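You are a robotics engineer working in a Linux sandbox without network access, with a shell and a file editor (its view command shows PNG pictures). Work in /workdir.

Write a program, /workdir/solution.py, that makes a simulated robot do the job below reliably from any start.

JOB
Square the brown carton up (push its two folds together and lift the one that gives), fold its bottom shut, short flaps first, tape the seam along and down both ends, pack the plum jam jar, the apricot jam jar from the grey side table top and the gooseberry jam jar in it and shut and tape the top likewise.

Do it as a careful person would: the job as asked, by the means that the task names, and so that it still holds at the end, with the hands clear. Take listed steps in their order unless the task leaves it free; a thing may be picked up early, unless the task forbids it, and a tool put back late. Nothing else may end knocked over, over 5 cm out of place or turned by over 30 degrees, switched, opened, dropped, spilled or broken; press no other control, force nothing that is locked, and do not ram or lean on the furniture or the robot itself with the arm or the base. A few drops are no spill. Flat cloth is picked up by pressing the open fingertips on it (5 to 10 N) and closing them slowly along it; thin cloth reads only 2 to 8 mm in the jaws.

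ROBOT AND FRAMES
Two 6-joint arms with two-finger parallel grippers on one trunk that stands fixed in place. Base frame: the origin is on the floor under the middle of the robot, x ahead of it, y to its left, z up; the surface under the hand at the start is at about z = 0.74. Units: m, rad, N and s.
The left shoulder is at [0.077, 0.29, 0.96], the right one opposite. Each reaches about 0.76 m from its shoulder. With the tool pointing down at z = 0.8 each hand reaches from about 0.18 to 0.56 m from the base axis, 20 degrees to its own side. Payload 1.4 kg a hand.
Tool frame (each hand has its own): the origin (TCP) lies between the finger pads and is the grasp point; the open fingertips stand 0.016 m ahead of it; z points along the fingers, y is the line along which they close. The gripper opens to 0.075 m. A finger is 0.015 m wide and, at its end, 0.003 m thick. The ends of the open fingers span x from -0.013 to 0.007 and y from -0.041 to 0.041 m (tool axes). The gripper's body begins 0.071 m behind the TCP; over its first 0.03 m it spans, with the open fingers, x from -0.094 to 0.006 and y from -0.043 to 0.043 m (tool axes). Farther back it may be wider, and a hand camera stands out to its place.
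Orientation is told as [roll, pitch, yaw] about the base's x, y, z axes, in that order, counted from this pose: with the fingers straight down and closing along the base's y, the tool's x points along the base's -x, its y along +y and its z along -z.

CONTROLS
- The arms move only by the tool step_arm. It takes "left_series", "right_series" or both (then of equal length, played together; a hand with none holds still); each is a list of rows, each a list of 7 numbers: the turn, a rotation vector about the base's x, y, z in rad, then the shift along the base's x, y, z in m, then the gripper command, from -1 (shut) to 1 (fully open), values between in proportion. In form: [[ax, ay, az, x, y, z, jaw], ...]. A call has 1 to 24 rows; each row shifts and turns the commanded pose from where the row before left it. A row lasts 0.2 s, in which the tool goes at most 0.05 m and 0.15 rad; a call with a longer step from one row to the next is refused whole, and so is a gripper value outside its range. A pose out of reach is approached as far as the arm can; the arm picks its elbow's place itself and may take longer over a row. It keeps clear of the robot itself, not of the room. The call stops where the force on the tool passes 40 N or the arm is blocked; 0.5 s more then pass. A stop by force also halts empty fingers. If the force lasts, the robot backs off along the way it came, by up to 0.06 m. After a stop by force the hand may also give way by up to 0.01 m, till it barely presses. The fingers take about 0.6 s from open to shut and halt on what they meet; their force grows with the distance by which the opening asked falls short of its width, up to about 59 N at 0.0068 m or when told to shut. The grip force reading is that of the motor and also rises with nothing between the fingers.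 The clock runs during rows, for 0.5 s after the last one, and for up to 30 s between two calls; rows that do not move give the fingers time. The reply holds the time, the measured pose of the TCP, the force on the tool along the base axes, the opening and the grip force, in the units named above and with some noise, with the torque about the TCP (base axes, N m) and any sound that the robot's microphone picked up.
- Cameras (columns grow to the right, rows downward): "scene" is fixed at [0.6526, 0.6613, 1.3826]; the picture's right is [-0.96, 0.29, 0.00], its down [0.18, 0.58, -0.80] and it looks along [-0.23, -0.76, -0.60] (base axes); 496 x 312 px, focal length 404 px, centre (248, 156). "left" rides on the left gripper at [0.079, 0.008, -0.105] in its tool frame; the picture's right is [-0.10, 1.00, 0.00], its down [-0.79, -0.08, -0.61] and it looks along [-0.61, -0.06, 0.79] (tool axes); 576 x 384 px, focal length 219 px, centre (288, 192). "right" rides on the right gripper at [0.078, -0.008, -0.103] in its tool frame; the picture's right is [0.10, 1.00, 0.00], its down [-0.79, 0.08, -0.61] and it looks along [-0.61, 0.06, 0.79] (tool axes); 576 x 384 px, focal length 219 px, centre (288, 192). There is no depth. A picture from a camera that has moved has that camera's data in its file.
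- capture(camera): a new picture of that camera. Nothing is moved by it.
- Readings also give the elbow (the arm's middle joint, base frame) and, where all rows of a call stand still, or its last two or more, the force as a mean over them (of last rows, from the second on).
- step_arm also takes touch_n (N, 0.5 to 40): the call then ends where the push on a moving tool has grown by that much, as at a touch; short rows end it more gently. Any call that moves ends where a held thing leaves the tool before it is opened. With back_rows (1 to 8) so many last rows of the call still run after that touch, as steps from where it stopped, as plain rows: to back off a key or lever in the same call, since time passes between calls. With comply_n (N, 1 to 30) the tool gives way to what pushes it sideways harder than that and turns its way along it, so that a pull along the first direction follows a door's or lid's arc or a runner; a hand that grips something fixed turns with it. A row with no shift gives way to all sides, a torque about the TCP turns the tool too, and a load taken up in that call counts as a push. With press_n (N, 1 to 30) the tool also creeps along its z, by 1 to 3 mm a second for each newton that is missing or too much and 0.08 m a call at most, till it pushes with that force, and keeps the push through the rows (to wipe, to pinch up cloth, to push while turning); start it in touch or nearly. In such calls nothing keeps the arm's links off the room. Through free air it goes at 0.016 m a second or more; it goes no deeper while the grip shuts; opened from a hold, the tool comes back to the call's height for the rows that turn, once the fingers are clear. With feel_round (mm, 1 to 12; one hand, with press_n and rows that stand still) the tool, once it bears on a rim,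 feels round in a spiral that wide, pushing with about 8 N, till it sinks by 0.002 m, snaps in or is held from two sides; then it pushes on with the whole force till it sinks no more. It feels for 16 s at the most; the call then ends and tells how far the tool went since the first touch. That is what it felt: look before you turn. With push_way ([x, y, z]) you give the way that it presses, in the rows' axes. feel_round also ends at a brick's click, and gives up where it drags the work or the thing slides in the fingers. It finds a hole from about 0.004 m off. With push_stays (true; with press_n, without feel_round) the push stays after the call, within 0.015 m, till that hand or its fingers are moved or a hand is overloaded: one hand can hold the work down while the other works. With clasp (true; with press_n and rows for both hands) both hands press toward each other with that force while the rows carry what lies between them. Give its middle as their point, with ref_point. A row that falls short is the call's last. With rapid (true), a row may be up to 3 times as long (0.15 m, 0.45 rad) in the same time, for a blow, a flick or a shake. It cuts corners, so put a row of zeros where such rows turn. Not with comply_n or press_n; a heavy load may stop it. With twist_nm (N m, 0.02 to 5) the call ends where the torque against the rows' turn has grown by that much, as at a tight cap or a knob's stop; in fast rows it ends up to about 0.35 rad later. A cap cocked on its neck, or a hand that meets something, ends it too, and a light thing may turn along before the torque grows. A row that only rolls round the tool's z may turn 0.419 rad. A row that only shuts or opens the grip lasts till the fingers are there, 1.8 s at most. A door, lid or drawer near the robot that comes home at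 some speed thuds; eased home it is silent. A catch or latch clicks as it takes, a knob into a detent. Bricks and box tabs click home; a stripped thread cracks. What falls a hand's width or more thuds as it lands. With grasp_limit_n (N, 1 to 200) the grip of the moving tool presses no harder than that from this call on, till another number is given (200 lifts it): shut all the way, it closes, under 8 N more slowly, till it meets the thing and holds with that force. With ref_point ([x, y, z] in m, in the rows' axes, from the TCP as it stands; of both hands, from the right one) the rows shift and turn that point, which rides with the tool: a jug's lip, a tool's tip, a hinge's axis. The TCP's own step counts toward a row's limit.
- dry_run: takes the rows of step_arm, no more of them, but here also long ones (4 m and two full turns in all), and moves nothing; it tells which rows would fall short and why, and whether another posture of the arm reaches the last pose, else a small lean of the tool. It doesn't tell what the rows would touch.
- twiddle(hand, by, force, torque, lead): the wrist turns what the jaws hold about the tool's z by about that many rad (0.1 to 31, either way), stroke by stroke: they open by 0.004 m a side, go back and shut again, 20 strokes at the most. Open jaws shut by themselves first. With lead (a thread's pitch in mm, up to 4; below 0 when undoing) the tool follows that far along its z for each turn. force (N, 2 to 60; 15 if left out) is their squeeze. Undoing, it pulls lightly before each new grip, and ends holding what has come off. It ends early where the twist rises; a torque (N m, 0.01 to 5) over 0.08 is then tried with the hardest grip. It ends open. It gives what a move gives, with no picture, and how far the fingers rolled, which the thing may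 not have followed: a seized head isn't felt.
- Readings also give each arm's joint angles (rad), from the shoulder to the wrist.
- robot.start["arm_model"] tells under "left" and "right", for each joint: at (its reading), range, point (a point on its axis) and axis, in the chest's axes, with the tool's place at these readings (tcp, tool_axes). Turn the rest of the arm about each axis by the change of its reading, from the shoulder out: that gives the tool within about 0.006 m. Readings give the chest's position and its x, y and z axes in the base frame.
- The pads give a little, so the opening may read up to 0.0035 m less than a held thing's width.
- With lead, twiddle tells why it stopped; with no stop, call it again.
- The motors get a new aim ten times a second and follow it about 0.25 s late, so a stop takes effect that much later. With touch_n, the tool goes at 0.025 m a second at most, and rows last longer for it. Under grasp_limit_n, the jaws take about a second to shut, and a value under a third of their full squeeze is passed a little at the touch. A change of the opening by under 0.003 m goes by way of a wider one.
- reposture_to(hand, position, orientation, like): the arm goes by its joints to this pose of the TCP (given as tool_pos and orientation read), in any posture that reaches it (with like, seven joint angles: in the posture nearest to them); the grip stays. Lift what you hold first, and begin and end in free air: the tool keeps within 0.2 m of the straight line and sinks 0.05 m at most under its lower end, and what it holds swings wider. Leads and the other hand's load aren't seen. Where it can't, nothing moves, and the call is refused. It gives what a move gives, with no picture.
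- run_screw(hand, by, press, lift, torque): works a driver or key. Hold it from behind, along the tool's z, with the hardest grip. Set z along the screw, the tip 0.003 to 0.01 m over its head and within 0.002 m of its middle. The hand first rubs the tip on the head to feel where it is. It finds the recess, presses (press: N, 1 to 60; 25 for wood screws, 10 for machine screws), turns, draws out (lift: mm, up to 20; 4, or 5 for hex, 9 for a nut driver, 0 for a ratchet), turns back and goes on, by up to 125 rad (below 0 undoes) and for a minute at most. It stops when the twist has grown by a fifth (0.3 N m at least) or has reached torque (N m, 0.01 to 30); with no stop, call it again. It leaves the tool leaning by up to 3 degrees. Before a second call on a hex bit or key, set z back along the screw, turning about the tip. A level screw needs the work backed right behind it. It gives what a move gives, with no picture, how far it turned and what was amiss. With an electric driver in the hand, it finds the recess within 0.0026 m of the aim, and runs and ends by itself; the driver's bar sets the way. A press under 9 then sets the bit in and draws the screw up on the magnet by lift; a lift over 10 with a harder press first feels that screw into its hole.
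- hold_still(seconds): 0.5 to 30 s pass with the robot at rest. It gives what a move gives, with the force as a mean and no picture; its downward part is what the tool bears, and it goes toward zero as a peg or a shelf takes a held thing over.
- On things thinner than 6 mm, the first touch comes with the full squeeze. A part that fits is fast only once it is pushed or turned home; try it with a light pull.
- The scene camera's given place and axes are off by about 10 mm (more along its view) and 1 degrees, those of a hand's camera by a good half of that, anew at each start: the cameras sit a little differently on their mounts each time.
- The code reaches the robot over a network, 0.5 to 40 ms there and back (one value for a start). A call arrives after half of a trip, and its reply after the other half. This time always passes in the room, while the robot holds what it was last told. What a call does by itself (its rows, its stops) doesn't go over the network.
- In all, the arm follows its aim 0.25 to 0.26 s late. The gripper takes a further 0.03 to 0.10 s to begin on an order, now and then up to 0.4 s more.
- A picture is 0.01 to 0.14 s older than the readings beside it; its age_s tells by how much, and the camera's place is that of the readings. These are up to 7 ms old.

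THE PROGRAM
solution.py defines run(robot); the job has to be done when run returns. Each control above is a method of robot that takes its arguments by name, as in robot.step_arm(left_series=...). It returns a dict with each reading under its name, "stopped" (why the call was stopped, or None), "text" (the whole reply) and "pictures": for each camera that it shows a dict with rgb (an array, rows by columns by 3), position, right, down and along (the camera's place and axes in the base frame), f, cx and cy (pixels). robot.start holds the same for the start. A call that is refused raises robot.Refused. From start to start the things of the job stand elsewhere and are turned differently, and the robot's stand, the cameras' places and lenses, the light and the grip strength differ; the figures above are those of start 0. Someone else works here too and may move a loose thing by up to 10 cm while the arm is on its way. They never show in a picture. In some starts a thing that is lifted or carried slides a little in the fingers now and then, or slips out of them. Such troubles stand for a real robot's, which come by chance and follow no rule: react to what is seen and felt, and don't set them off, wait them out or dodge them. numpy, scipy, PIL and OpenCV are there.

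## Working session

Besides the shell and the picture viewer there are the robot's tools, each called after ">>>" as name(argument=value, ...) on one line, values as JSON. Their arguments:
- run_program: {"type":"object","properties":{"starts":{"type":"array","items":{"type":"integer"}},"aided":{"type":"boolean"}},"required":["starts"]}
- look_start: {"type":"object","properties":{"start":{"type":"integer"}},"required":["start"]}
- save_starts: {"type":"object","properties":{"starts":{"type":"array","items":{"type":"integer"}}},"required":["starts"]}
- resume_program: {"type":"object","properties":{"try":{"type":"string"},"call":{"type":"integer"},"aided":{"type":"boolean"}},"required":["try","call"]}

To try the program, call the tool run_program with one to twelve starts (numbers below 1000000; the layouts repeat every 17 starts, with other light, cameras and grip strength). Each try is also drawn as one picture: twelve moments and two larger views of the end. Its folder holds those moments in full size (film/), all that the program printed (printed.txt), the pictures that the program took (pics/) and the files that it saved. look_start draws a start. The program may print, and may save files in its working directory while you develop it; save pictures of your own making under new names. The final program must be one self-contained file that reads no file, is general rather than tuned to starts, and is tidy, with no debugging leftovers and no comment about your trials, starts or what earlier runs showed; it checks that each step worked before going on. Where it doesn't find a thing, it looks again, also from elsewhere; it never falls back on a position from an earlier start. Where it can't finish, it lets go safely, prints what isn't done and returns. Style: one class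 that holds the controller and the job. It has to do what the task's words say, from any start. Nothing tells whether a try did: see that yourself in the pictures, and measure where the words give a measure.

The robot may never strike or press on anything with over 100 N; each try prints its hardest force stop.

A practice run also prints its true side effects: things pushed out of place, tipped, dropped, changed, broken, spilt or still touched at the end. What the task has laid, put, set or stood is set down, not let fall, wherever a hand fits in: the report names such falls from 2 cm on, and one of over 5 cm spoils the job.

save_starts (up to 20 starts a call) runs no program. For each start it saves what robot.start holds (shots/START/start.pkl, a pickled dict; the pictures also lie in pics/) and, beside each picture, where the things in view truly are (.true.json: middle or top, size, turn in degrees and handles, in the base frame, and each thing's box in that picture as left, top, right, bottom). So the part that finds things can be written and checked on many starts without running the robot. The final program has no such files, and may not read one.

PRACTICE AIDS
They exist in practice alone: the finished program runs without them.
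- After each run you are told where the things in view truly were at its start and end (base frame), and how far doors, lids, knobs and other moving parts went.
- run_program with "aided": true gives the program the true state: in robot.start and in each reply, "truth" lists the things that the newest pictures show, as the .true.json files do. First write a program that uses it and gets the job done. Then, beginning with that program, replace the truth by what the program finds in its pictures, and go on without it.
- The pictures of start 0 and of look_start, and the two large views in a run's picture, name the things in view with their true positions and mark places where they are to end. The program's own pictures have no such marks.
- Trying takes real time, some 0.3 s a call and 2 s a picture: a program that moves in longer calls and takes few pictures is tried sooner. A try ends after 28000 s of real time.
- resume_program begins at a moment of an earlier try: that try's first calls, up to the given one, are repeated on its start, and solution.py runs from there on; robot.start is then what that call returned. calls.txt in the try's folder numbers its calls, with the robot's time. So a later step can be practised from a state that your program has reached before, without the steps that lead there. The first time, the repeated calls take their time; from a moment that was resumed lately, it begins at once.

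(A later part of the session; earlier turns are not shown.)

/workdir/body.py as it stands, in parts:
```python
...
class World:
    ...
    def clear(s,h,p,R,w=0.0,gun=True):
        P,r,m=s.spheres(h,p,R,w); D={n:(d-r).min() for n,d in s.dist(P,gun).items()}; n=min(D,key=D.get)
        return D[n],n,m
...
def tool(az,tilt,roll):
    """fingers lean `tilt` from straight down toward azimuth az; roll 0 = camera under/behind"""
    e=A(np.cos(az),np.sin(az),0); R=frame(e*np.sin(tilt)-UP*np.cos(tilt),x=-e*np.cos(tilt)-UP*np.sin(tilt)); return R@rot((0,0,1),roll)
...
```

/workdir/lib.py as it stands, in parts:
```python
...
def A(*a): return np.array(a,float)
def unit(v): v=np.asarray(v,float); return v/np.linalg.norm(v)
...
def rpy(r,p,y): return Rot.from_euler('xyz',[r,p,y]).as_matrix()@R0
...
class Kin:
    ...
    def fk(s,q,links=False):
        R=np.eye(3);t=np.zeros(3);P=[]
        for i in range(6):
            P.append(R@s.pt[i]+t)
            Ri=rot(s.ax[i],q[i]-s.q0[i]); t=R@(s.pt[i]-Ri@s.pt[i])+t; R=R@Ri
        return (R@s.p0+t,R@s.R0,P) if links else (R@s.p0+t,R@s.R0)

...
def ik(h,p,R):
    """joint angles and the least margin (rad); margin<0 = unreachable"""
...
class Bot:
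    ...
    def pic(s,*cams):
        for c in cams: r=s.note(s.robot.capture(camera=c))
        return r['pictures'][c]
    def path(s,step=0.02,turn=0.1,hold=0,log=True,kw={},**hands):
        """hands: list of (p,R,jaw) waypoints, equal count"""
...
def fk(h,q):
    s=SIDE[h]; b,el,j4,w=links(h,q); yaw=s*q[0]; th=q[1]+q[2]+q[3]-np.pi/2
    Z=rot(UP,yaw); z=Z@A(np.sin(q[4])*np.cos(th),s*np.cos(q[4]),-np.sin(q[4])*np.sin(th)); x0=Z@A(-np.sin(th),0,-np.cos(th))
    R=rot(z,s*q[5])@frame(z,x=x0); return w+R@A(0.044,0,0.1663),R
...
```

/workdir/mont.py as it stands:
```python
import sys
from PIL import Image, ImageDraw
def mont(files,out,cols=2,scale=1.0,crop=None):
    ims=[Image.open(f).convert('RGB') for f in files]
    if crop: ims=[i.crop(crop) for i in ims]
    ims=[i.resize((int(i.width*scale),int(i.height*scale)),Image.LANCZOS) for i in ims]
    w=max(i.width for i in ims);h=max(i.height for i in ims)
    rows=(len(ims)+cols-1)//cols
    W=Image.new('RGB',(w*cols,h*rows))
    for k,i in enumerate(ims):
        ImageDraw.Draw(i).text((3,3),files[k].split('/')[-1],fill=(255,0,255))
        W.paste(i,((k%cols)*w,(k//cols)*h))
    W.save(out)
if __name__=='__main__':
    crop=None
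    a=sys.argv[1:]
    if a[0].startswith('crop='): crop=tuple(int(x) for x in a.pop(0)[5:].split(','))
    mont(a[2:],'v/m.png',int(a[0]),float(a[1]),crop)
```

>>> resume_program(try="008_start2", call=16, aided=true)

```text
start 2: the program ran to its end; ended at 36 s after 7 calls; force stops 1, the hardest at 40 N; side effects: jam carton is still touched; jam carton right is still touched; jam carton left is still touched; picture: runs/012_start2/film.png
truly, at the start (base frame, m): plum jam jar middle [0.383, 0.275, 0.771], turned 109.0 degrees; brown carton inside top [0.395, 0.121, 0.813], turned -103.0 degrees; apricot jam jar middle [0.593, 0.385, 0.771], turned 123.0 degrees; gooseberry jam jar middle [0.34, 0.402, 0.771], turned 23.0 degrees; brown carton back bottom flap middle [0.323, -0.006, 0.751], turned to 0.0 degrees (shut 90.0, open 0.0); brown carton right bottom flap middle [0.32, -0.036, 0.744], turned to -0.0 degrees (shut 90.0, open 0.0); brown carton back wall middle [0.404, -0.025, 0.751], turned to 178.0 degrees (shut 90.0, open 0.0); brown carton right wall middle [0.398, -0.055, 0.744], turned to 2.0 degrees (shut 90.0, open 0.0); brown carton front bottom flap middle [0.355, 0.13, 0.742], turned to 0.0 degrees (shut 90.0, open 0.0); brown carton left bottom flap middle [0.365, 0.158, 0.748], turned to 0.0 degrees (shut 90.0, open 0.0); brown carton back top flap middle [0.486, -0.044, 0.751], turned to 0.0 degrees (shut 90.0, open 0.0); brown carton right top flap middle [0.475, -0.073, 0.744], turned to -0.0 degrees (shut 90.0, open 0.0); brown carton left wall middle [0.443, 0.14, 0.748], turned to 2.0 degrees (shut 90.0, open 0.0); brown carton front top flap middle [0.518, 0.092, 0.742], turned to 0.0 degrees (shut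 90.0, open 0.0); brown carton left top flap middle [0.521, 0.122, 0.748], turned to 0.0 degrees (shut 90.0, open 0.0); red tape gun middle [0.439, -0.239, 0.769], turned 8.0 degrees
truly, at the end (base frame, m): brown carton middle [0.436, 0.099, 0.783], turned -100.0 degrees; plum jam jar middle [0.383, 0.275, 0.771], turned 109.0 degrees; brown carton inside top [0.4, 0.136, 0.849], turned -100.0 degrees; apricot jam jar middle [0.593, 0.385, 0.771], turned 123.0 degrees; gooseberry jam jar middle [0.34, 0.402, 0.771], turned 23.0 degrees; brown carton right wall middle [0.41, -0.052, 0.857], turned to 2.0 degrees (shut 90.0, open 0.0); brown carton back wall middle [0.415, -0.022, 0.85], turned to 178.0 degrees (shut 90.0, open 0.0); brown carton left wall middle [0.442, 0.129, 0.777], turned to 2.0 degrees (shut 90.0, open 0.0); brown carton right top flap middle [0.489, -0.066, 0.857], turned to 0.4 degrees (shut 90.0, open 0.0); brown carton right bottom flap middle [0.331, -0.038, 0.857], turned to -0.0 degrees (shut 90.0, open 0.0); brown carton back top flap middle [0.498, -0.037, 0.85], turned to 0.0 degrees (shut 90.0, open 0.0); brown carton back bottom flap middle [0.333, -0.008, 0.85], turned to 0.0 degrees (shut 90.0, open 0.0); brown carton left top flap middle [0.52, 0.115, 0.777], turned to 0.0 degrees (shut 90.0, open 0.0); brown carton left bottom flap middle [0.363, 0.143, 0.777], turned to 0.0 degrees (shut 90.0, open 0.0); brown carton front top flap middle [0.519, 0.085, 0.783], turned to 0.0 degrees (shut 90.0, open 0.0); brown carton front bottom flap middle [0.354, 0.114, 0.783], turned to 0.0 degrees (shut 90.0, open 0.0)
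truly, parts that move: brown carton back bottom flap turns from 90 (shut) to 0 (open) degrees: 0 at the start, 0 to 0 on the way, 0 at the end; brown carton right bottom flap turns from 90 (shut) to 0 (open) degrees: -0 at the start, -0 to -0 on the way, -0 at the end; brown carton back wall turns from 90 (shut) to 0 (open) degrees: 178 at the start, 177.9 to 178 on the way, 178 at the end; brown carton right wall turns from 90 (shut) to 0 (open) degrees: 2 at the start, 2 to 2 on the way, 2 at the end; brown carton front bottom flap turns from 90 (shut) to 0 (open) degrees: 0 at the start, 0 to 0 on the way, 0 at the end; brown carton left bottom flap turns from 90 (shut) to 0 (open) degrees: 0 at the start, 0 to 0 on the way, 0 at the end; brown carton back top flap turns from 90 (shut) to 0 (open) degrees: 0 at the start, 0 to 0 on the way, 0 at the end; brown carton right top flap turns from 90 (shut) to 0 (open) degrees: -0 at the start, -0 to 0.4 on the way, 0.4 at the end
t21.3 |l p(103,2,17) e(13,2,2) r(0,2,0) F(3,2,2) w0.0 |r p(-222,-7,106) e(-33,-7,-9) r(2,-7,0) F(-7,0,0) w0.0
t26.4 |l p(109,5,16) e(14,7,13) r(-2,2,1) F(2,0,4) w0.0 |r p(-227,-8,99) e(-1,0,1) r(0,0,0) F(0,0,0) w0.0
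    bb:0 bt:0 bw:178 fb:0 ft:0 lb:0 lt:0 lw:2 rb:0 rt:0 in (22,-42,98) -104.0
None ['t: 29.0']
t29.0 |l p(75,1,18) e(-20,4,14) r(-1,1,1) F(5,4,2) w0.0 |r p(-200,-5,95) e(26,3,-3) r(-1,1,-1) F(-7,-4,4) w0.0
    bb:0 bt:0 bw:177 fb:0 ft:0 lb:0 lt:0 lw:2 rb:0 rt:0 in (-3,-45,106) -103.0
None ['t: 31.5']
t31.5 |l p(78,1,18) e(-18,4,14) r(-1,5,2) F(14,2,5) w0.0 |r p(-190,-1,96) e(36,7,-2) r(1,3,0) F(-20,0,9) w0.0
    bb:0 bt:0 bw:178 fb:0 ft:0 lb:0 lt:0 lw:2 rb:0 rt:0 in (3,-44,106) -102.0
None ['t: 34.1']
t34.1 |l p(80,2,18) e(-15,4,15) r(-2,9,2) F(20,1,5) w0.0 |r p(-181,4,101) e(46,12,3) r(2,5,1) F(-29,2,13) w0.0
    bb:0 bt:0 bw:178 fb:0 ft:0 lb:0 lt:0 lw:2 rb:0 rt:0 in (7,-41,107) -100.0
stopped in row 8 (right hand): the force on the tool passed its limit at 40 N (the readings are from after the stop); the commanded pose is now the measured one ['t: 36.2', 'stops so far: 1, the hardest at 40 N', 'stopped in row 8 (right hand): the force on the tool passed its limit at 40 N (the readings are from after the stop); the commanded pose is now the measured one']
t36.2 |l p(89,2,18) e(-7,4,15) r(-2,15,3) F(1,1,0) w0.0 |r p(-176,4,113) e(51,12,15) r(3,8,3) F(-1,0,1) w0.0
    bb:0 bt:0 bw:178 fb:0 ft:0 lb:0 lt:0 lw:2 rb:0 rt:0 in (16,-41,109) -100.0
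```

```bash
cd /workdir; ls runs/012_start2/pics/*png runs/008_start2/pics/*png; python3 mont.py 3 1.1 $(ls runs/012_start2/pics/*scene.png | tail -2) $(ls runs/008_start2/pics/*left.png | tail -2) $(ls runs/008_start2/pics/*right.png | tail -2)
```

```text
runs/008_start2/pics/000_left.png
runs/008_start2/pics/000_right.png
runs/008_start2/pics/000_scene.png
runs/008_start2/pics/011_scene.png
runs/008_start2/pics/012_left.png
runs/008_start2/pics/013_right.png
runs/008_start2/pics/022_scene.png
runs/008_start2/pics/023_left.png
runs/008_start2/pics/024_right.png
runs/012_start2/pics/023_scene.png
runs/012_start2/pics/029_scene.png
```

View /workdir/v/m.png

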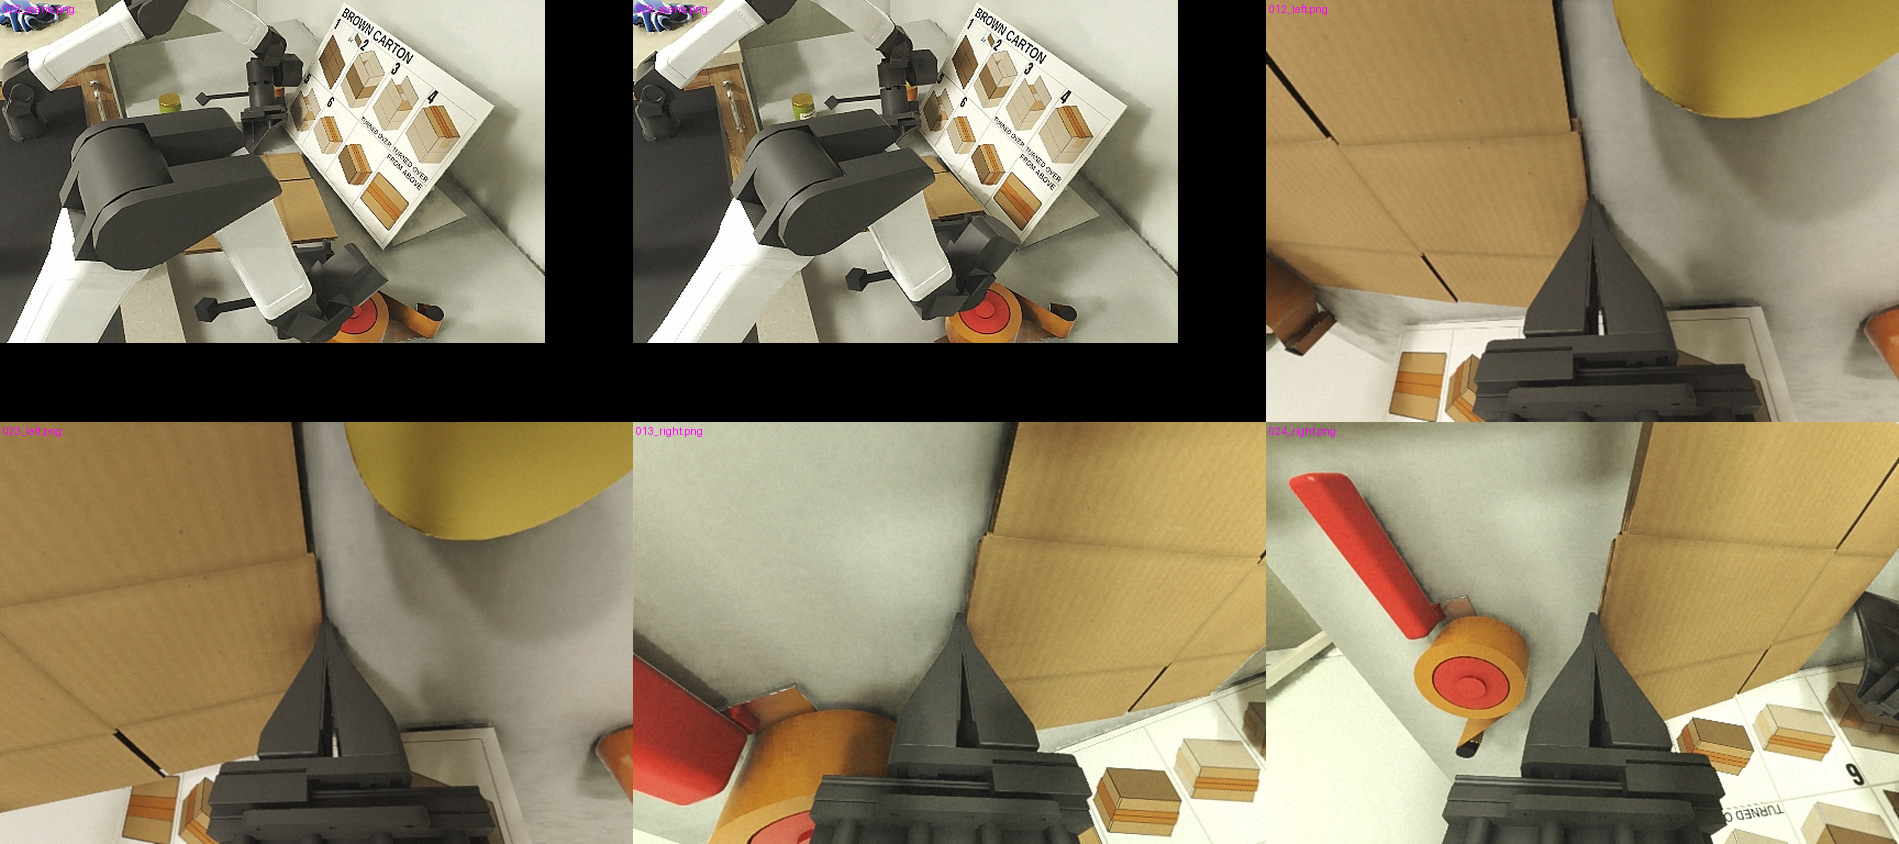

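```bash
cd /workdir; cat >> body.py <<'E'
CAMX={'left':(A(0.079,0.008,-0.105),A(-0.61,-0.06,0.79)),'right':(A(0.078,-0.008,-0.103),A(-0.61,0.06,0.79))}
def jmove(b,h,p,R,jaw=None,log=False):
    q0=ik(h,*b.cmd[h])[0]; q1=ik(h,p,R)[0]; n=int(np.ceil(np.abs(q1-q0).max()/0.08))+1
    return b.path(**{h:[(*fk(h,q0+(q1-q0)*k/n),jaw) for k in range(1,n+1)]},step=0.045,turn=0.14,log=log)
E
cat > solution.py <<'E'
import sys; sys.path.insert(0,'/workdir')
from body import *
def run(robot):
    b=Bot(robot); W=World(b); rng=np.random.default_rng(1)
    t=b.T['inside']; a=np.radians(t['yaw']+180); u=A(np.cos(a),np.sin(a),0); v=np.cross(u,UP); C=A(*t['top'][:2],0.74)+0.042*v-0.07*u
    park={'left':(A(0.25,0.35,0.98),rpy(0,0,0)),'right':(A(0.25,-0.45,0.98),rpy(0,0,0))}
    jmove(b,'left',*park['left'])
    for h in ('right','left'):
        n=0
        while n<16:
            R=tool(rng.uniform(-3.14,3.14),rng.uniform(0,1.3),rng.uniform(-3.14,3.14))
            aim=R@unit((-0.25,rng.uniform(-.3,.3),1))
            if aim[2]>-0.4: continue
            p=C-aim*rng.uniform(0.22,0.36)-R@CAMX[h][0]
            q,m=ik(h,p,R)
            if m<0.1 or p[2]<0.83: continue
            q0=ik(h,*b.cmd[h])[0]; ok=True
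            for k in np.linspace(0,1,10):
                P=fk(h,q0+(q-q0)*k)
                if W.clear(h,*P,0.075)[0]<0.025 or P[0][2]<0.82: ok=False;break
            if not ok: continue
            jmove(b,h,p,R,jaw=[1,0,-1,1][n%4]); b.path(**{h:[(None,)]},log=0); b.pic(h); n+=1
        jmove(b,h,*park[h])
    b.pic('scene')
E
```

```text
(no output)
```

>>> run_program(starts=[0,8], aided=true)

```text
start 0: the program ran to its end; ended at 177 s after 107 calls; force stops 0; side effects: none; picture: runs/013_start0/film.png
truly, at the start (base frame, m): brown carton middle [0.425, -0.12, 0.742], turned -135.0 degrees; plum jam jar middle [0.693, 0.174, 0.771], turned -81.0 degrees; brown carton inside top [0.395, -0.09, 0.813], turned -135.0 degrees; apricot jam jar middle [0.568, 0.063, 0.771], turned 64.0 degrees; gooseberry jam jar middle [0.657, -0.061, 0.771], turned 150.0 degrees; brown carton back bottom flap middle [0.267, -0.159, 0.751], turned to 0.0 degrees (shut 90.0, open 0.0); brown carton back wall middle [0.326, -0.218, 0.751], turned to 178.0 degrees (shut 90.0, open 0.0); brown carton front bottom flap middle [0.366, -0.06, 0.742], turned to 0.0 degrees (shut 90.0, open 0.0); brown carton left bottom flap middle [0.39, -0.042, 0.748], turned to 0.0 degrees (shut 90.0, open 0.0); brown carton left wall middle [0.446, -0.099, 0.748], turned to 2.0 degrees (shut 90.0, open 0.0); brown carton back top flap middle [0.385, -0.278, 0.751], turned to 0.0 degrees (shut 90.0, open 0.0); brown carton front top flap middle [0.484, -0.179, 0.742], turned to 0.0 degrees (shut 90.0, open 0.0); brown carton left top flap middle [0.503, -0.155, 0.748], turned to 0.0 degrees (shut 90.0, open 0.0); red tape gun middle [0.247, -0.416, 0.769], turned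 -40.0 degrees; carton leaflet middle [0.632, -0.392, 0.873], turned -135.0 degrees
truly, at the end (base frame, m): brown carton middle [0.425, -0.12, 0.742], turned -135.0 degrees; plum jam jar middle [0.693, 0.174, 0.771], turned -81.0 degrees; brown carton inside top [0.395, -0.09, 0.813], turned -135.0 degrees; apricot jam jar middle [0.568, 0.063, 0.771], turned 64.0 degrees; gooseberry jam jar middle [0.657, -0.061, 0.771], turned 150.0 degrees; red tape gun middle [0.247, -0.416, 0.769], turned -40.0 degrees; brown carton right top flap middle [0.361, -0.296, 0.744], turned to -0.0 degrees (shut 90.0, open 0.0); brown carton back top flap middle [0.385, -0.278, 0.751], turned to 0.0 degrees (shut 90.0, open 0.0); brown carton right wall middle [0.304, -0.24, 0.744], turned to 2.0 degrees (shut 90.0, open 0.0); brown carton back wall middle [0.326, -0.218, 0.751], turned to 178.0 degrees (shut 90.0, open 0.0); brown carton right bottom flap middle [0.248, -0.183, 0.744], turned to -0.0 degrees (shut 90.0, open 0.0); brown carton back bottom flap middle [0.267, -0.159, 0.751], turned to 0.0 degrees (shut 90.0, open 0.0); carton leaflet middle [0.632, -0.392, 0.873], turned -135.0 degrees; brown carton front top flap middle [0.484, -0.179, 0.742], turned to 0.0 degrees (shut 90.0, open 0.0); brown carton left top flap middle [0.503, -0.155, 0.748], turned to 0.0 degrees (shut 90.0, open 0.0)
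truly, parts that move: brown carton back bottom flap turns from 90 (shut) to 0 (open) degrees: 0 at the start, 0 to 0 on the way, 0 at the end; brown carton back wall turns from 90 (shut) to 0 (open) degrees: 178 at the start, 178 to 178 on the way, 178 at the end; brown carton front bottom flap turns from 90 (shut) to 0 (open) degrees: 0 at the start, 0 to 0 on the way, 0 at the end; brown carton left bottom flap turns from 90 (shut) to 0 (open) degrees: 0 at the start, 0 to 0 on the way, 0 at the end; brown carton left wall turns from 90 (shut) to 0 (open) degrees: 2 at the start, 2 to 2 on the way, 2 at the end; brown carton back top flap turns from 90 (shut) to 0 (open) degrees: 0 at the start, 0 to 0 on the way, 0 at the end; brown carton front top flap turns from 90 (shut) to 0 (open) degrees: 0 at the start, 0 to 0 on the way, 0 at the end; brown carton left top flap turns from 90 (shut) to 0 (open) degrees: 0 at the start, 0 to 0 on the way, 0 at the end

start 8: the program ran to its end; ended at 181 s after 110 calls; force stops 0; side effects: none; picture: runs/013_start8/film.png
truly, at the start (base frame, m): brown carton middle [0.428, -0.23, 0.742], turned -135.0 degrees; plum jam jar middle [0.544, -0.103, 0.771], turned -46.0 degrees; brown carton inside top [0.398, -0.2, 0.813], turned -135.0 degrees; apricot jam jar middle [0.622, -0.168, 0.771], turned 146.0 degrees; gooseberry jam jar middle [0.511, 0.038, 0.771], turned -129.0 degrees; brown carton back bottom flap middle [0.27, -0.269, 0.751], turned to 0.0 degrees (shut 90.0, open 0.0); brown carton back wall middle [0.329, -0.329, 0.751], turned to 178.0 degrees (shut 90.0, open 0.0); brown carton front bottom flap middle [0.369, -0.171, 0.742], turned to 0.0 degrees (shut 90.0, open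 0.0); brown carton left bottom flap middle [0.393, -0.152, 0.748], turned to 0.0 degrees (shut 90.0, open 0.0); brown carton left wall middle [0.449, -0.209, 0.748], turned to 2.0 degrees (shut 90.0, open 0.0); brown carton back top flap middle [0.388, -0.388, 0.751], turned to 0.0 degrees (shut 90.0, open 0.0); brown carton front top flap middle [0.487, -0.289, 0.742], turned to 0.0 degrees (shut 90.0, open 0.0); brown carton left top flap middle [0.506, -0.265, 0.748], turned to 0.0 degrees (shut 90.0, open 0.0); dish cloth middle [0.628, 0.459, 0.915], its own corners [[0.589, 0.464, 0.901], [0.59, 0.39, 0.903], [0.731, 0.415, 0.901], [0.598, 0.585, 0.901]], 39% lying open; red tape gun middle [0.237, -0.546, 0.769], turned -39.0 degrees; carton leaflet middle [0.597, -0.498, 0.873], turned -135.0 degrees
truly, at the end (base frame, m): brown carton middle [0.428, -0.23, 0.742], turned -135.0 degrees; plum jam jar middle [0.544, -0.103, 0.771], turned -46.0 degrees; brown carton inside top [0.398, -0.2, 0.813], turned -135.0 degrees; apricot jam jar middle [0.622, -0.168, 0.771], turned 146.0 degrees; gooseberry jam jar middle [0.511, 0.038, 0.771], turned -129.0 degrees; red tape gun middle [0.237, -0.546, 0.769], turned -39.0 degrees; brown carton right wall middle [0.307, -0.35, 0.744], turned to 2.0 degrees (shut 90.0, open 0.0); brown carton right top flap middle [0.364, -0.407, 0.744], turned to -0.0 degrees (shut 90.0, open 0.0); brown carton back wall middle [0.329, -0.329, 0.751], turned to 178.0 degrees (shut 90.0, open 0.0); brown carton back top flap middle [0.388, -0.388, 0.751], turned to 0.0 degrees (shut 90.0, open 0.0); brown carton right bottom flap middle [0.251, -0.294, 0.744], turned to -0.0 degrees (shut 90.0, open 0.0); brown carton back bottom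 flap middle [0.27, -0.269, 0.751], turned to 0.0 degrees (shut 90.0, open 0.0); brown carton front top flap middle [0.487, -0.289, 0.742], turned to 0.0 degrees (shut 90.0, open 0.0); carton leaflet middle [0.597, -0.498, 0.873], turned -135.0 degrees; brown carton front bottom flap middle [0.369, -0.171, 0.742], turned to 0.0 degrees (shut 90.0, open 0.0); brown carton left wall middle [0.449, -0.209, 0.748], turned to 2.0 degrees (shut 90.0, open 0.0)
truly, parts that move: brown carton back bottom flap turns from 90 (shut) to 0 (open) degrees: 0 at the start, 0 to 0 on the way, 0 at the end; brown carton back wall turns from 90 (shut) to 0 (open) degrees: 178 at the start, 178 to 178 on the way, 178 at the end; brown carton front bottom flap turns from 90 (shut) to 0 (open) degrees: 0 at the start, 0 to 0 on the way, 0 at the end; brown carton left bottom flap turns from 90 (shut) to 0 (open) degrees: 0 at the start, 0 to 0 on the way, 0 at the end; brown carton left wall turns from 90 (shut) to 0 (open) degrees: 2 at the start, 2 to 2 on the way, 2 at the end; brown carton back top flap turns from 90 (shut) to 0 (open) degrees: 0 at the start, 0 to 0 on the way, 0 at the end; brown carton front top flap turns from 90 (shut) to 0 (open) degrees: 0 at the start, 0 to 0 on the way, 0 at the end; brown carton left top flap turns from 90 (shut) to 0 (open) degrees: 0 at the start, 0 to 0 on the way, 0 at the end
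```

```bash
cd /workdir; ls; cat lib.py; cat body.py
```

```text
__pycache__
body.py
lib.py
mont.py
pics
rd.py
runs
shots
solution.py
start0
v
viz.py
import numpy as np, json, pickle
from scipy.spatial.transform import Rotation as Rot
np.set_printoptions(precision=4,suppress=True,linewidth=160)
R0=np.diag([-1.,1.,-1.]); UP=np.array([0,0,1.])
def A(*a): return np.array(a,float)
def unit(v): v=np.asarray(v,float); return v/np.linalg.norm(v)
def rot(axis,a): return Rot.from_rotvec(unit(axis)*a).as_matrix()
def rv(R): return Rot.from_matrix(R).as_rotvec()
def rpy(r,p,y): return Rot.from_euler('xyz',[r,p,y]).as_matrix()@R0
def frame(z,x=None,y=None):
    z=unit(z)
    if x is not None:
        x=unit(np.asarray(x)-z*np.dot(x,z)); y=np.cross(z,x)
    else:
        y=unit(np.asarray(y)-z*np.dot(y,z)); x=np.cross(y,z)
    return np.column_stack([x,y,z])
class Kin:
    def __init__(s,m,chest):
        k=[0,1,3,4,5,6]
        s.q0=np.array(m['at'])[k]; s.rng=np.array(m['range'])[k]; s.pt=np.array(m['point'])[k]+chest; s.ax=np.array([unit(m['axis'][i]) for i in k])
        s.p0=np.array(m['tcp'])+chest; s.R0=np.array(m['tool_axes']).T
        s.base=s.pt[0].copy(); s.base[2]=s.pt[1][2]; s.sg=s.ax[0][2]
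    def fk(s,q,links=False):
        R=np.eye(3);t=np.zeros(3);P=[]
        for i in range(6):
            P.append(R@s.pt[i]+t)
            Ri=rot(s.ax[i],q[i]-s.q0[i]); t=R@(s.pt[i]-Ri@s.pt[i])+t; R=R@Ri
        return (R@s.p0+t,R@s.R0,P) if links else (R@s.p0+t,R@s.R0)

LIM=np.array([[-2.583,3.019],[-1.536,2.059],[0.035,3.054],[-1.536,1.536],[0.035,3.107],[-2.059,2.059]])
SIDE={'left':-1.,'right':1.}
def ik(h,p,R):
    """joint angles and the least margin (rad); margin<0 = unreachable"""
    s=SIDE[h]; w=np.asarray(p)-R@A(0.044,0,0.1663)-A(0.06,-0.3*s,0.96)
    yaw=np.arctan2(w[1],w[0]); c,sn=np.cos(yaw),np.sin(yaw)
    L=np.array([[c,sn,0],[-sn,c,0],[0,0,1]])@R
    q5=np.arccos(np.clip(s*L[1,2],-1,1)); th=np.arctan2(-L[2,2],L[0,2])
    x0=A(-np.sin(th),0,-np.cos(th)); q6=s*np.arctan2(np.cross(x0,L[:,0])@L[:,2],x0@L[:,0])
    r=np.hypot(w[0],w[1])-0.02-0.0739*np.cos(th); z=w[2]+0.0739*np.sin(th); d=np.hypot(r,z)
    l1,l2=0.264,0.25224
    cb=(d*d-l1*l1-l2*l2)/(2*l1*l2); b=np.arccos(np.clip(cb,-1,1))
    q2=np.arctan2(r,z)-np.arctan2(l2*np.sin(b),l1+l2*np.cos(b)); q3=b+0.24017
    q=A(s*yaw,q2,q3,th+np.pi/2-q2-q3,q5,q6)
    m=min((q-LIM[:,0]).min(),(LIM[:,1]-q).min(),(l1+l2-d)*10)
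    return q,m
def links(h,q):
    s=SIDE[h]; yaw=s*q[0]; e=A(np.cos(yaw),np.sin(yaw),0); b=A(0.06,-0.3*s,0.96)+0.02*e
    el=b+0.264*(np.sin(q[1])*e+np.cos(q[1])*UP); a=q[1]+q[2]-0.24017
    j4=el+0.25224*(np.sin(a)*e+np.cos(a)*UP); th=q[1]+q[2]+q[3]-np.pi/2
    return b,el,j4,j4+0.0739*(np.cos(th)*e-np.sin(th)*UP)

def f(v,d=0): return '('+','.join('%.*f'%(d,x+0.) for x in np.round(v,d))+')'
class Bot:
    O=np.zeros(3); M=np.eye(3)
    def loc(s,p): return s.M.T@(np.asarray(p)-s.O)
    def dir(s,d): return s.M.T@np.asarray(d)
    def __init__(s,robot):
        s.robot=robot; s.r=robot.start; s.T={}; s.note(s.r)
        s.cmd={h:s.pose(h) for h in SIDE}; s.jaw={h:float(np.clip(s.r[h+'_width']/0.075*2-1,-1,1)) for h in SIDE}
    def note(s,r):
        if 'left_tool_pos' in r: s.r=r
        for t in r.get('truth',[]): s.T[t['name'].replace('brown carton ','')]=t
        s.seen=[t['name'].replace('brown carton ','') for t in r.get('truth',[])] or getattr(s,'seen',[])
        return r
    def pose(s,h): return np.array(s.r[h+'_tool_pos']),rpy(*s.r[h+'_orientation'])
    def force(s,h): return np.array(s.r[h+'_ft_force'])
    def pic(s,*cams):
        for c in cams: r=s.note(s.robot.capture(camera=c))
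        return r['pictures'][c]
    def path(s,step=0.02,turn=0.1,hold=0,log=True,kw={},**hands):
        """hands: list of (p,R,jaw) waypoints, equal count"""
        n=len(next(iter(hands.values()))); rows={h:[] for h in hands}; cur={h:(*s.cmd[h],s.jaw[h]) for h in hands}; poses={h:[] for h in hands}
        for i in range(n):
            tg={}
            for h in hands:
                w=list(hands[h][i])+[None]*3
                tg[h]=tuple(cur[h][k] if w[k] is None else (np.array(w[k],float) if k<2 else w[k]) for k in range(3))
            m=int(np.ceil(max(max(np.linalg.norm(tg[h][0]-cur[h][0])/step,np.linalg.norm(rv(tg[h][1]@cur[h][1].T))/turn) for h in hands)-1e-6)); m=max(m,1)
            for h in hands:
                d=(tg[h][0]-cur[h][0])/m; a=rv(tg[h][1]@cur[h][1].T)/m
                for j in range(m):
                    rows[h].append([*a,*d,tg[h][2]]); poses[h].append((cur[h][0]+d*(j+1),Rot.from_rotvec(a*(j+1)).as_matrix()@cur[h][1]))
                cur[h]=tg[h]
        for h in hands:
            rows[h]+=[[0]*6+[cur[h][2]]]*hold; poses[h]+=[cur[h][:2]]*hold
            ms=[ik(h,*P) for P in poses[h]]; k=int(np.argmin([m[1] for m in ms]))
            if ms[k][1]<0: print('!! unreachable',h,k,len(ms),ms[k])
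        N=len(rows[h])
        for a in range(0,N,24):
            r=s.note(s.robot.step_arm(**{h+'_series':[[float(x) for x in w] for w in rows[h][a:a+24]] for h in hands},**kw))
            for h in hands: s.cmd[h]=poses[h][min(a+24,N)-1]; s.jaw[h]=cur[h][2]
            short=[l for l in r['text'].split('\n') if 'out of reach' in l]
            if r['stopped'] or short:
                print('STOP',str(r['stopped'])[:150],short)
                for h in hands: s.cmd[h]=s.pose(h)
                break
        pickle.dump(({h:s.cmd[h] for h in SIDE},{k:v for k,v in r.items() if k!='pictures'}),open('data.pkl','ab'))
        if log: s.show(*hands)
        return r
    def show(s,*hands):
        o='t%.1f'%s.r['t']
        for h in hands:
            p,R=s.pose(h)
            o+=' |%s p%s e%s r%s F%s w%.1f'%(h[0],f(s.loc(p)*1000),f(s.dir(p-s.cmd[h][0])*1000),f(s.dir(rv(R@s.cmd[h][1].T))*57.3),f(s.dir(s.force(h))),s.r[h+'_width']*1000)
        for l in s.r['text'].split('\n'):
            if 'sound' in l or 'heard' in l: o+=' '+l
        print(o)
    def go(s,h,p=None,R=None,jaw=None,**k): return s.path(**{h:[(p,R,jaw)]},**k)
    def by(s,h,d,jaw=None,**k): return s.go(h,s.cmd[h][0]+np.array(d),None,jaw,**k)
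    def wait(s,t): return s.note(s.robot.hold_still(seconds=t))
    def angles(s):
        o={n.replace('bottom','b').replace('top','t').replace(' flap',''):s.T[n]['now'] for n in sorted(s.seen) if 'now' in s.T[n]}
        o=' '.join('%s%s:%d'%(n[0],n.split()[1][0],a) for n,a in o.items())
        print('   ',o,'in',f(s.loc(s.T['inside']['top'])*1000),s.T['inside']['yaw'])

def fk(h,q):
    s=SIDE[h]; b,el,j4,w=links(h,q); yaw=s*q[0]; th=q[1]+q[2]+q[3]-np.pi/2
    Z=rot(UP,yaw); z=Z@A(np.sin(q[4])*np.cos(th),s*np.cos(q[4]),-np.sin(q[4])*np.sin(th)); x0=Z@A(-np.sin(th),0,-np.cos(th))
    R=rot(z,s*q[5])@frame(z,x=x0); return w+R@A(0.044,0,0.1663),R
def jac(h,q):
    p,R=fk(h,q); J=np.zeros((6,6))
    for i in range(6):
        d=q.copy(); d[i]+=1e-5; p2,R2=fk(h,d); J[:3,i]=(p2-p)/1e-5; J[3:,i]=rv(R2@R.T)/1e-5
    return J
def joints(r,h): return np.array(r[h+'_joint angles'])[[0,1,3,4,5,6]]
KP=A(80,80,80,10,10,10)
def loaded(h,p,R,F,at=None):
    """command that holds pose p,R while exerting F at point `at`"""
    q=ik(h,p,R)[0]; F=np.asarray(F,float); T=np.zeros(3) if at is None else np.cross(at-p,F)
    return fk(h,q+jac(h,q).T@np.r_[F,T]/KP)
def exerted(b,h,at=None):
    """force the hand exerts at point `at`, from the joints' give"""
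    p,R=b.pose(h); q=ik(h,p,R)[0]; tau=KP*(ik(h,*b.cmd[h])[0]-q); J=jac(h,q); r=np.zeros(3) if at is None else at-p
    Jp=J[:3]+np.cross(J[3:].T,r).T; W=1/A(0.5,0.6,0.5,0.08,0.08,0.08)
    return np.linalg.lstsq(Jp.T*W[:,None],tau*W,rcond=None)[0]
TIP=A(-0.003,0,0.016)
from lib import *
def hand_spheres(h,w=0.075):
    S=[]
    for sy in (-1,1):
        y=sy*w/2
        for x,z,t in ((-0.003,-0.02,0.005),(-0.018,-0.02,0.005),(-0.004,-0.06,0.009),(-0.035,-0.05,0.009),(-0.06,-0.064,0.009),(-0.082,-0.07,0.009)):
            S.append((x,y+sy*t,z,max(t,0.005)))
        for x in (-0.005,-0.044,-0.083): S.append((x,sy*0.034,-0.086,0.013))
    for z in (-0.11,-0.14,-0.166): S.append((-0.044,0,z,0.031))
    S.append((0.079,-0.008*SIDE[h],-0.104,0.018)); S.append((0.04,0,-0.12,0.008))
    return np.array(S)
def boxdist(P,lo,hi):
    d=np.maximum(np.array(lo)-P,P-np.array(hi)); return np.linalg.norm(np.maximum(d,0),axis=-1)+np.minimum(d.max(-1),0)
def cyldist(P,c,r,z0,z1):
    d=np.stack([np.linalg.norm(P[...,:2]-np.asarray(c)[:2],axis=-1)-r,np.maximum(z0-P[...,2],P[...,2]-z1)],-1); return np.linalg.norm(np.maximum(d,0),axis=-1)+np.minimum(d.max(-1),0)
def yawM(a): return rot(UP,a)
class World:
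    def __init__(s,b):
        s.b=b; s.extra=[]
    def dist(s,P,gun=True):
        T=s.b.T; D={'table':P[:,2]-0.74+0.004,'beam':boxdist(P,(-0.06,-0.415,0.82),(0.165,0.415,0.86))-0.012}
        for y in (-0.3,0.3): D['sh%+.1f'%y]=cyldist(P,(0.06,y),0.06,0.86,1.0)
        for n,t in T.items():
            if 'jar' in n: D[n]=cyldist(P,t['centre'],0.026,0.7,t['centre'][2]+0.031)
        if 'red tape gun' in T and gun:
            t=T['red tape gun']; Q=(P-A(*t['centre'][:2],0.74))@yawM(np.radians(t['yaw']))
            D['gun']=np.minimum.reduce([cyldist(Q,(0.035,0.007),0.055,0,0.058),boxdist(Q,(-0.153,-0.03,0),(0,-0.006,0.048)),boxdist(Q,(0.08,-0.062,0),(0.154,-0.02,0.056))])
        if 'carton leaflet' in T:
            t=T['carton leaflet']; Q=(P-A(*t['centre'][:2],0.74))@yawM(np.radians(t['yaw']))
            D['leaf']=np.maximum.reduce([np.abs(Q[:,0])-0.21,Q[:,2]-0.265,-(Q[:,1]+0.0965)*0.855+Q[:,2]*0.519])
        for n,fn in s.extra: D[n]=fn(P)
        return D
    def spheres(s,h,p,R,w):
        S=hand_spheres(h,w); q,m=ik(h,p,R); b,el,j4,wr=links(h,q)
        P=np.vstack([p+S[:,:3]@R.T,np.linspace(el,j4,5),(j4+wr)/2]); r=np.r_[S[:,3],[0.035]*5,0.045]
        return P,r,m
    def clear(s,h,p,R,w=0.0,gun=True):
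        P,r,m=s.spheres(h,p,R,w); D={n:(d-r).min() for n,d in s.dist(P,gun).items()}; n=min(D,key=D.get)
        return D[n],n,m
    def best(s,h,cands,w=0.0,gun=True,verbose=True):
        """cands: list of (key, cost, [(p,R),...])"""
        best=None
        for key,cost,poses in cands:
            m=min(ik(h,p,R)[1] for p,R in poses)
            if m<0.03: continue
            c=min(s.clear(h,p,R,w,gun)[:2] for p,R in poses)
            sc=min(c[0],0.025)*40+min(m,0.35)*2-cost
            if best is None or sc>best[0]: best=(sc,key,c,m,poses)
        if verbose: print('best',h,None if best is None else (np.round(best[1],2),round(best[2][0],3),best[2][1],round(best[3],2)))
        return best[1],best[4]
def tool(az,tilt,roll):
    """fingers lean `tilt` from straight down toward azimuth az; roll 0 = camera under/behind"""
    e=A(np.cos(az),np.sin(az),0); R=frame(e*np.sin(tilt)-UP*np.cos(tilt),x=-e*np.cos(tilt)-UP*np.sin(tilt)); return R@rot((0,0,1),roll)
def cands(tips,cost,tilts=(0.0,0.3,0.5,0.7,0.9),tip=TIP,azs=None):
    C=[]
    for t in tilts:
        for az in (np.arange(-3.14,3.1,0.262) if azs is None else azs) if t else (0,):
            for r in np.arange(-3.14,3.1,0.262):
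                R=tool(az,t,r); c=cost(R)
                if c is not None: C.append(((az,t,r),c,[(p-R@tip,R) for p in tips]))
    return C
def settle(b,h,p,R,n=3,tol=0.001,F=None):
    """servo the measured pose onto p,R"""
    for i in range(n):
        pm,Rm=b.pose(h); e=p-pm
        if np.linalg.norm(e)<tol: break
        b.go(h,b.cmd[h][0]+e,R@Rm.T@b.cmd[h][1],log=0)
def restore(b,run):
    from rd import load
    import os
    cwd=os.getcwd(); os.chdir('/workdir'); D=load(run); os.chdir(cwd)
    c,r=min(D,key=lambda d:abs(d[1]['t']-b.r['t'])); b.cmd=dict(c)
    for h in SIDE: b.jaw[h]=-1 if b.r[h+'_width']<0.04 else b.jaw[h]
CAMX={'left':(A(0.079,0.008,-0.105),A(-0.61,-0.06,0.79)),'right':(A(0.078,-0.008,-0.103),A(-0.61,0.06,0.79))}
def jmove(b,h,p,R,jaw=None,log=False):
    q0=ik(h,*b.cmd[h])[0]; q1=ik(h,p,R)[0]; n=int(np.ceil(np.abs(q1-q0).max()/0.08))+1
    return b.path(**{h:[(*fk(h,q0+(q1-q0)*k/n),jaw) for k in range(1,n+1)]},step=0.045,turn=0.14,log=log)
```

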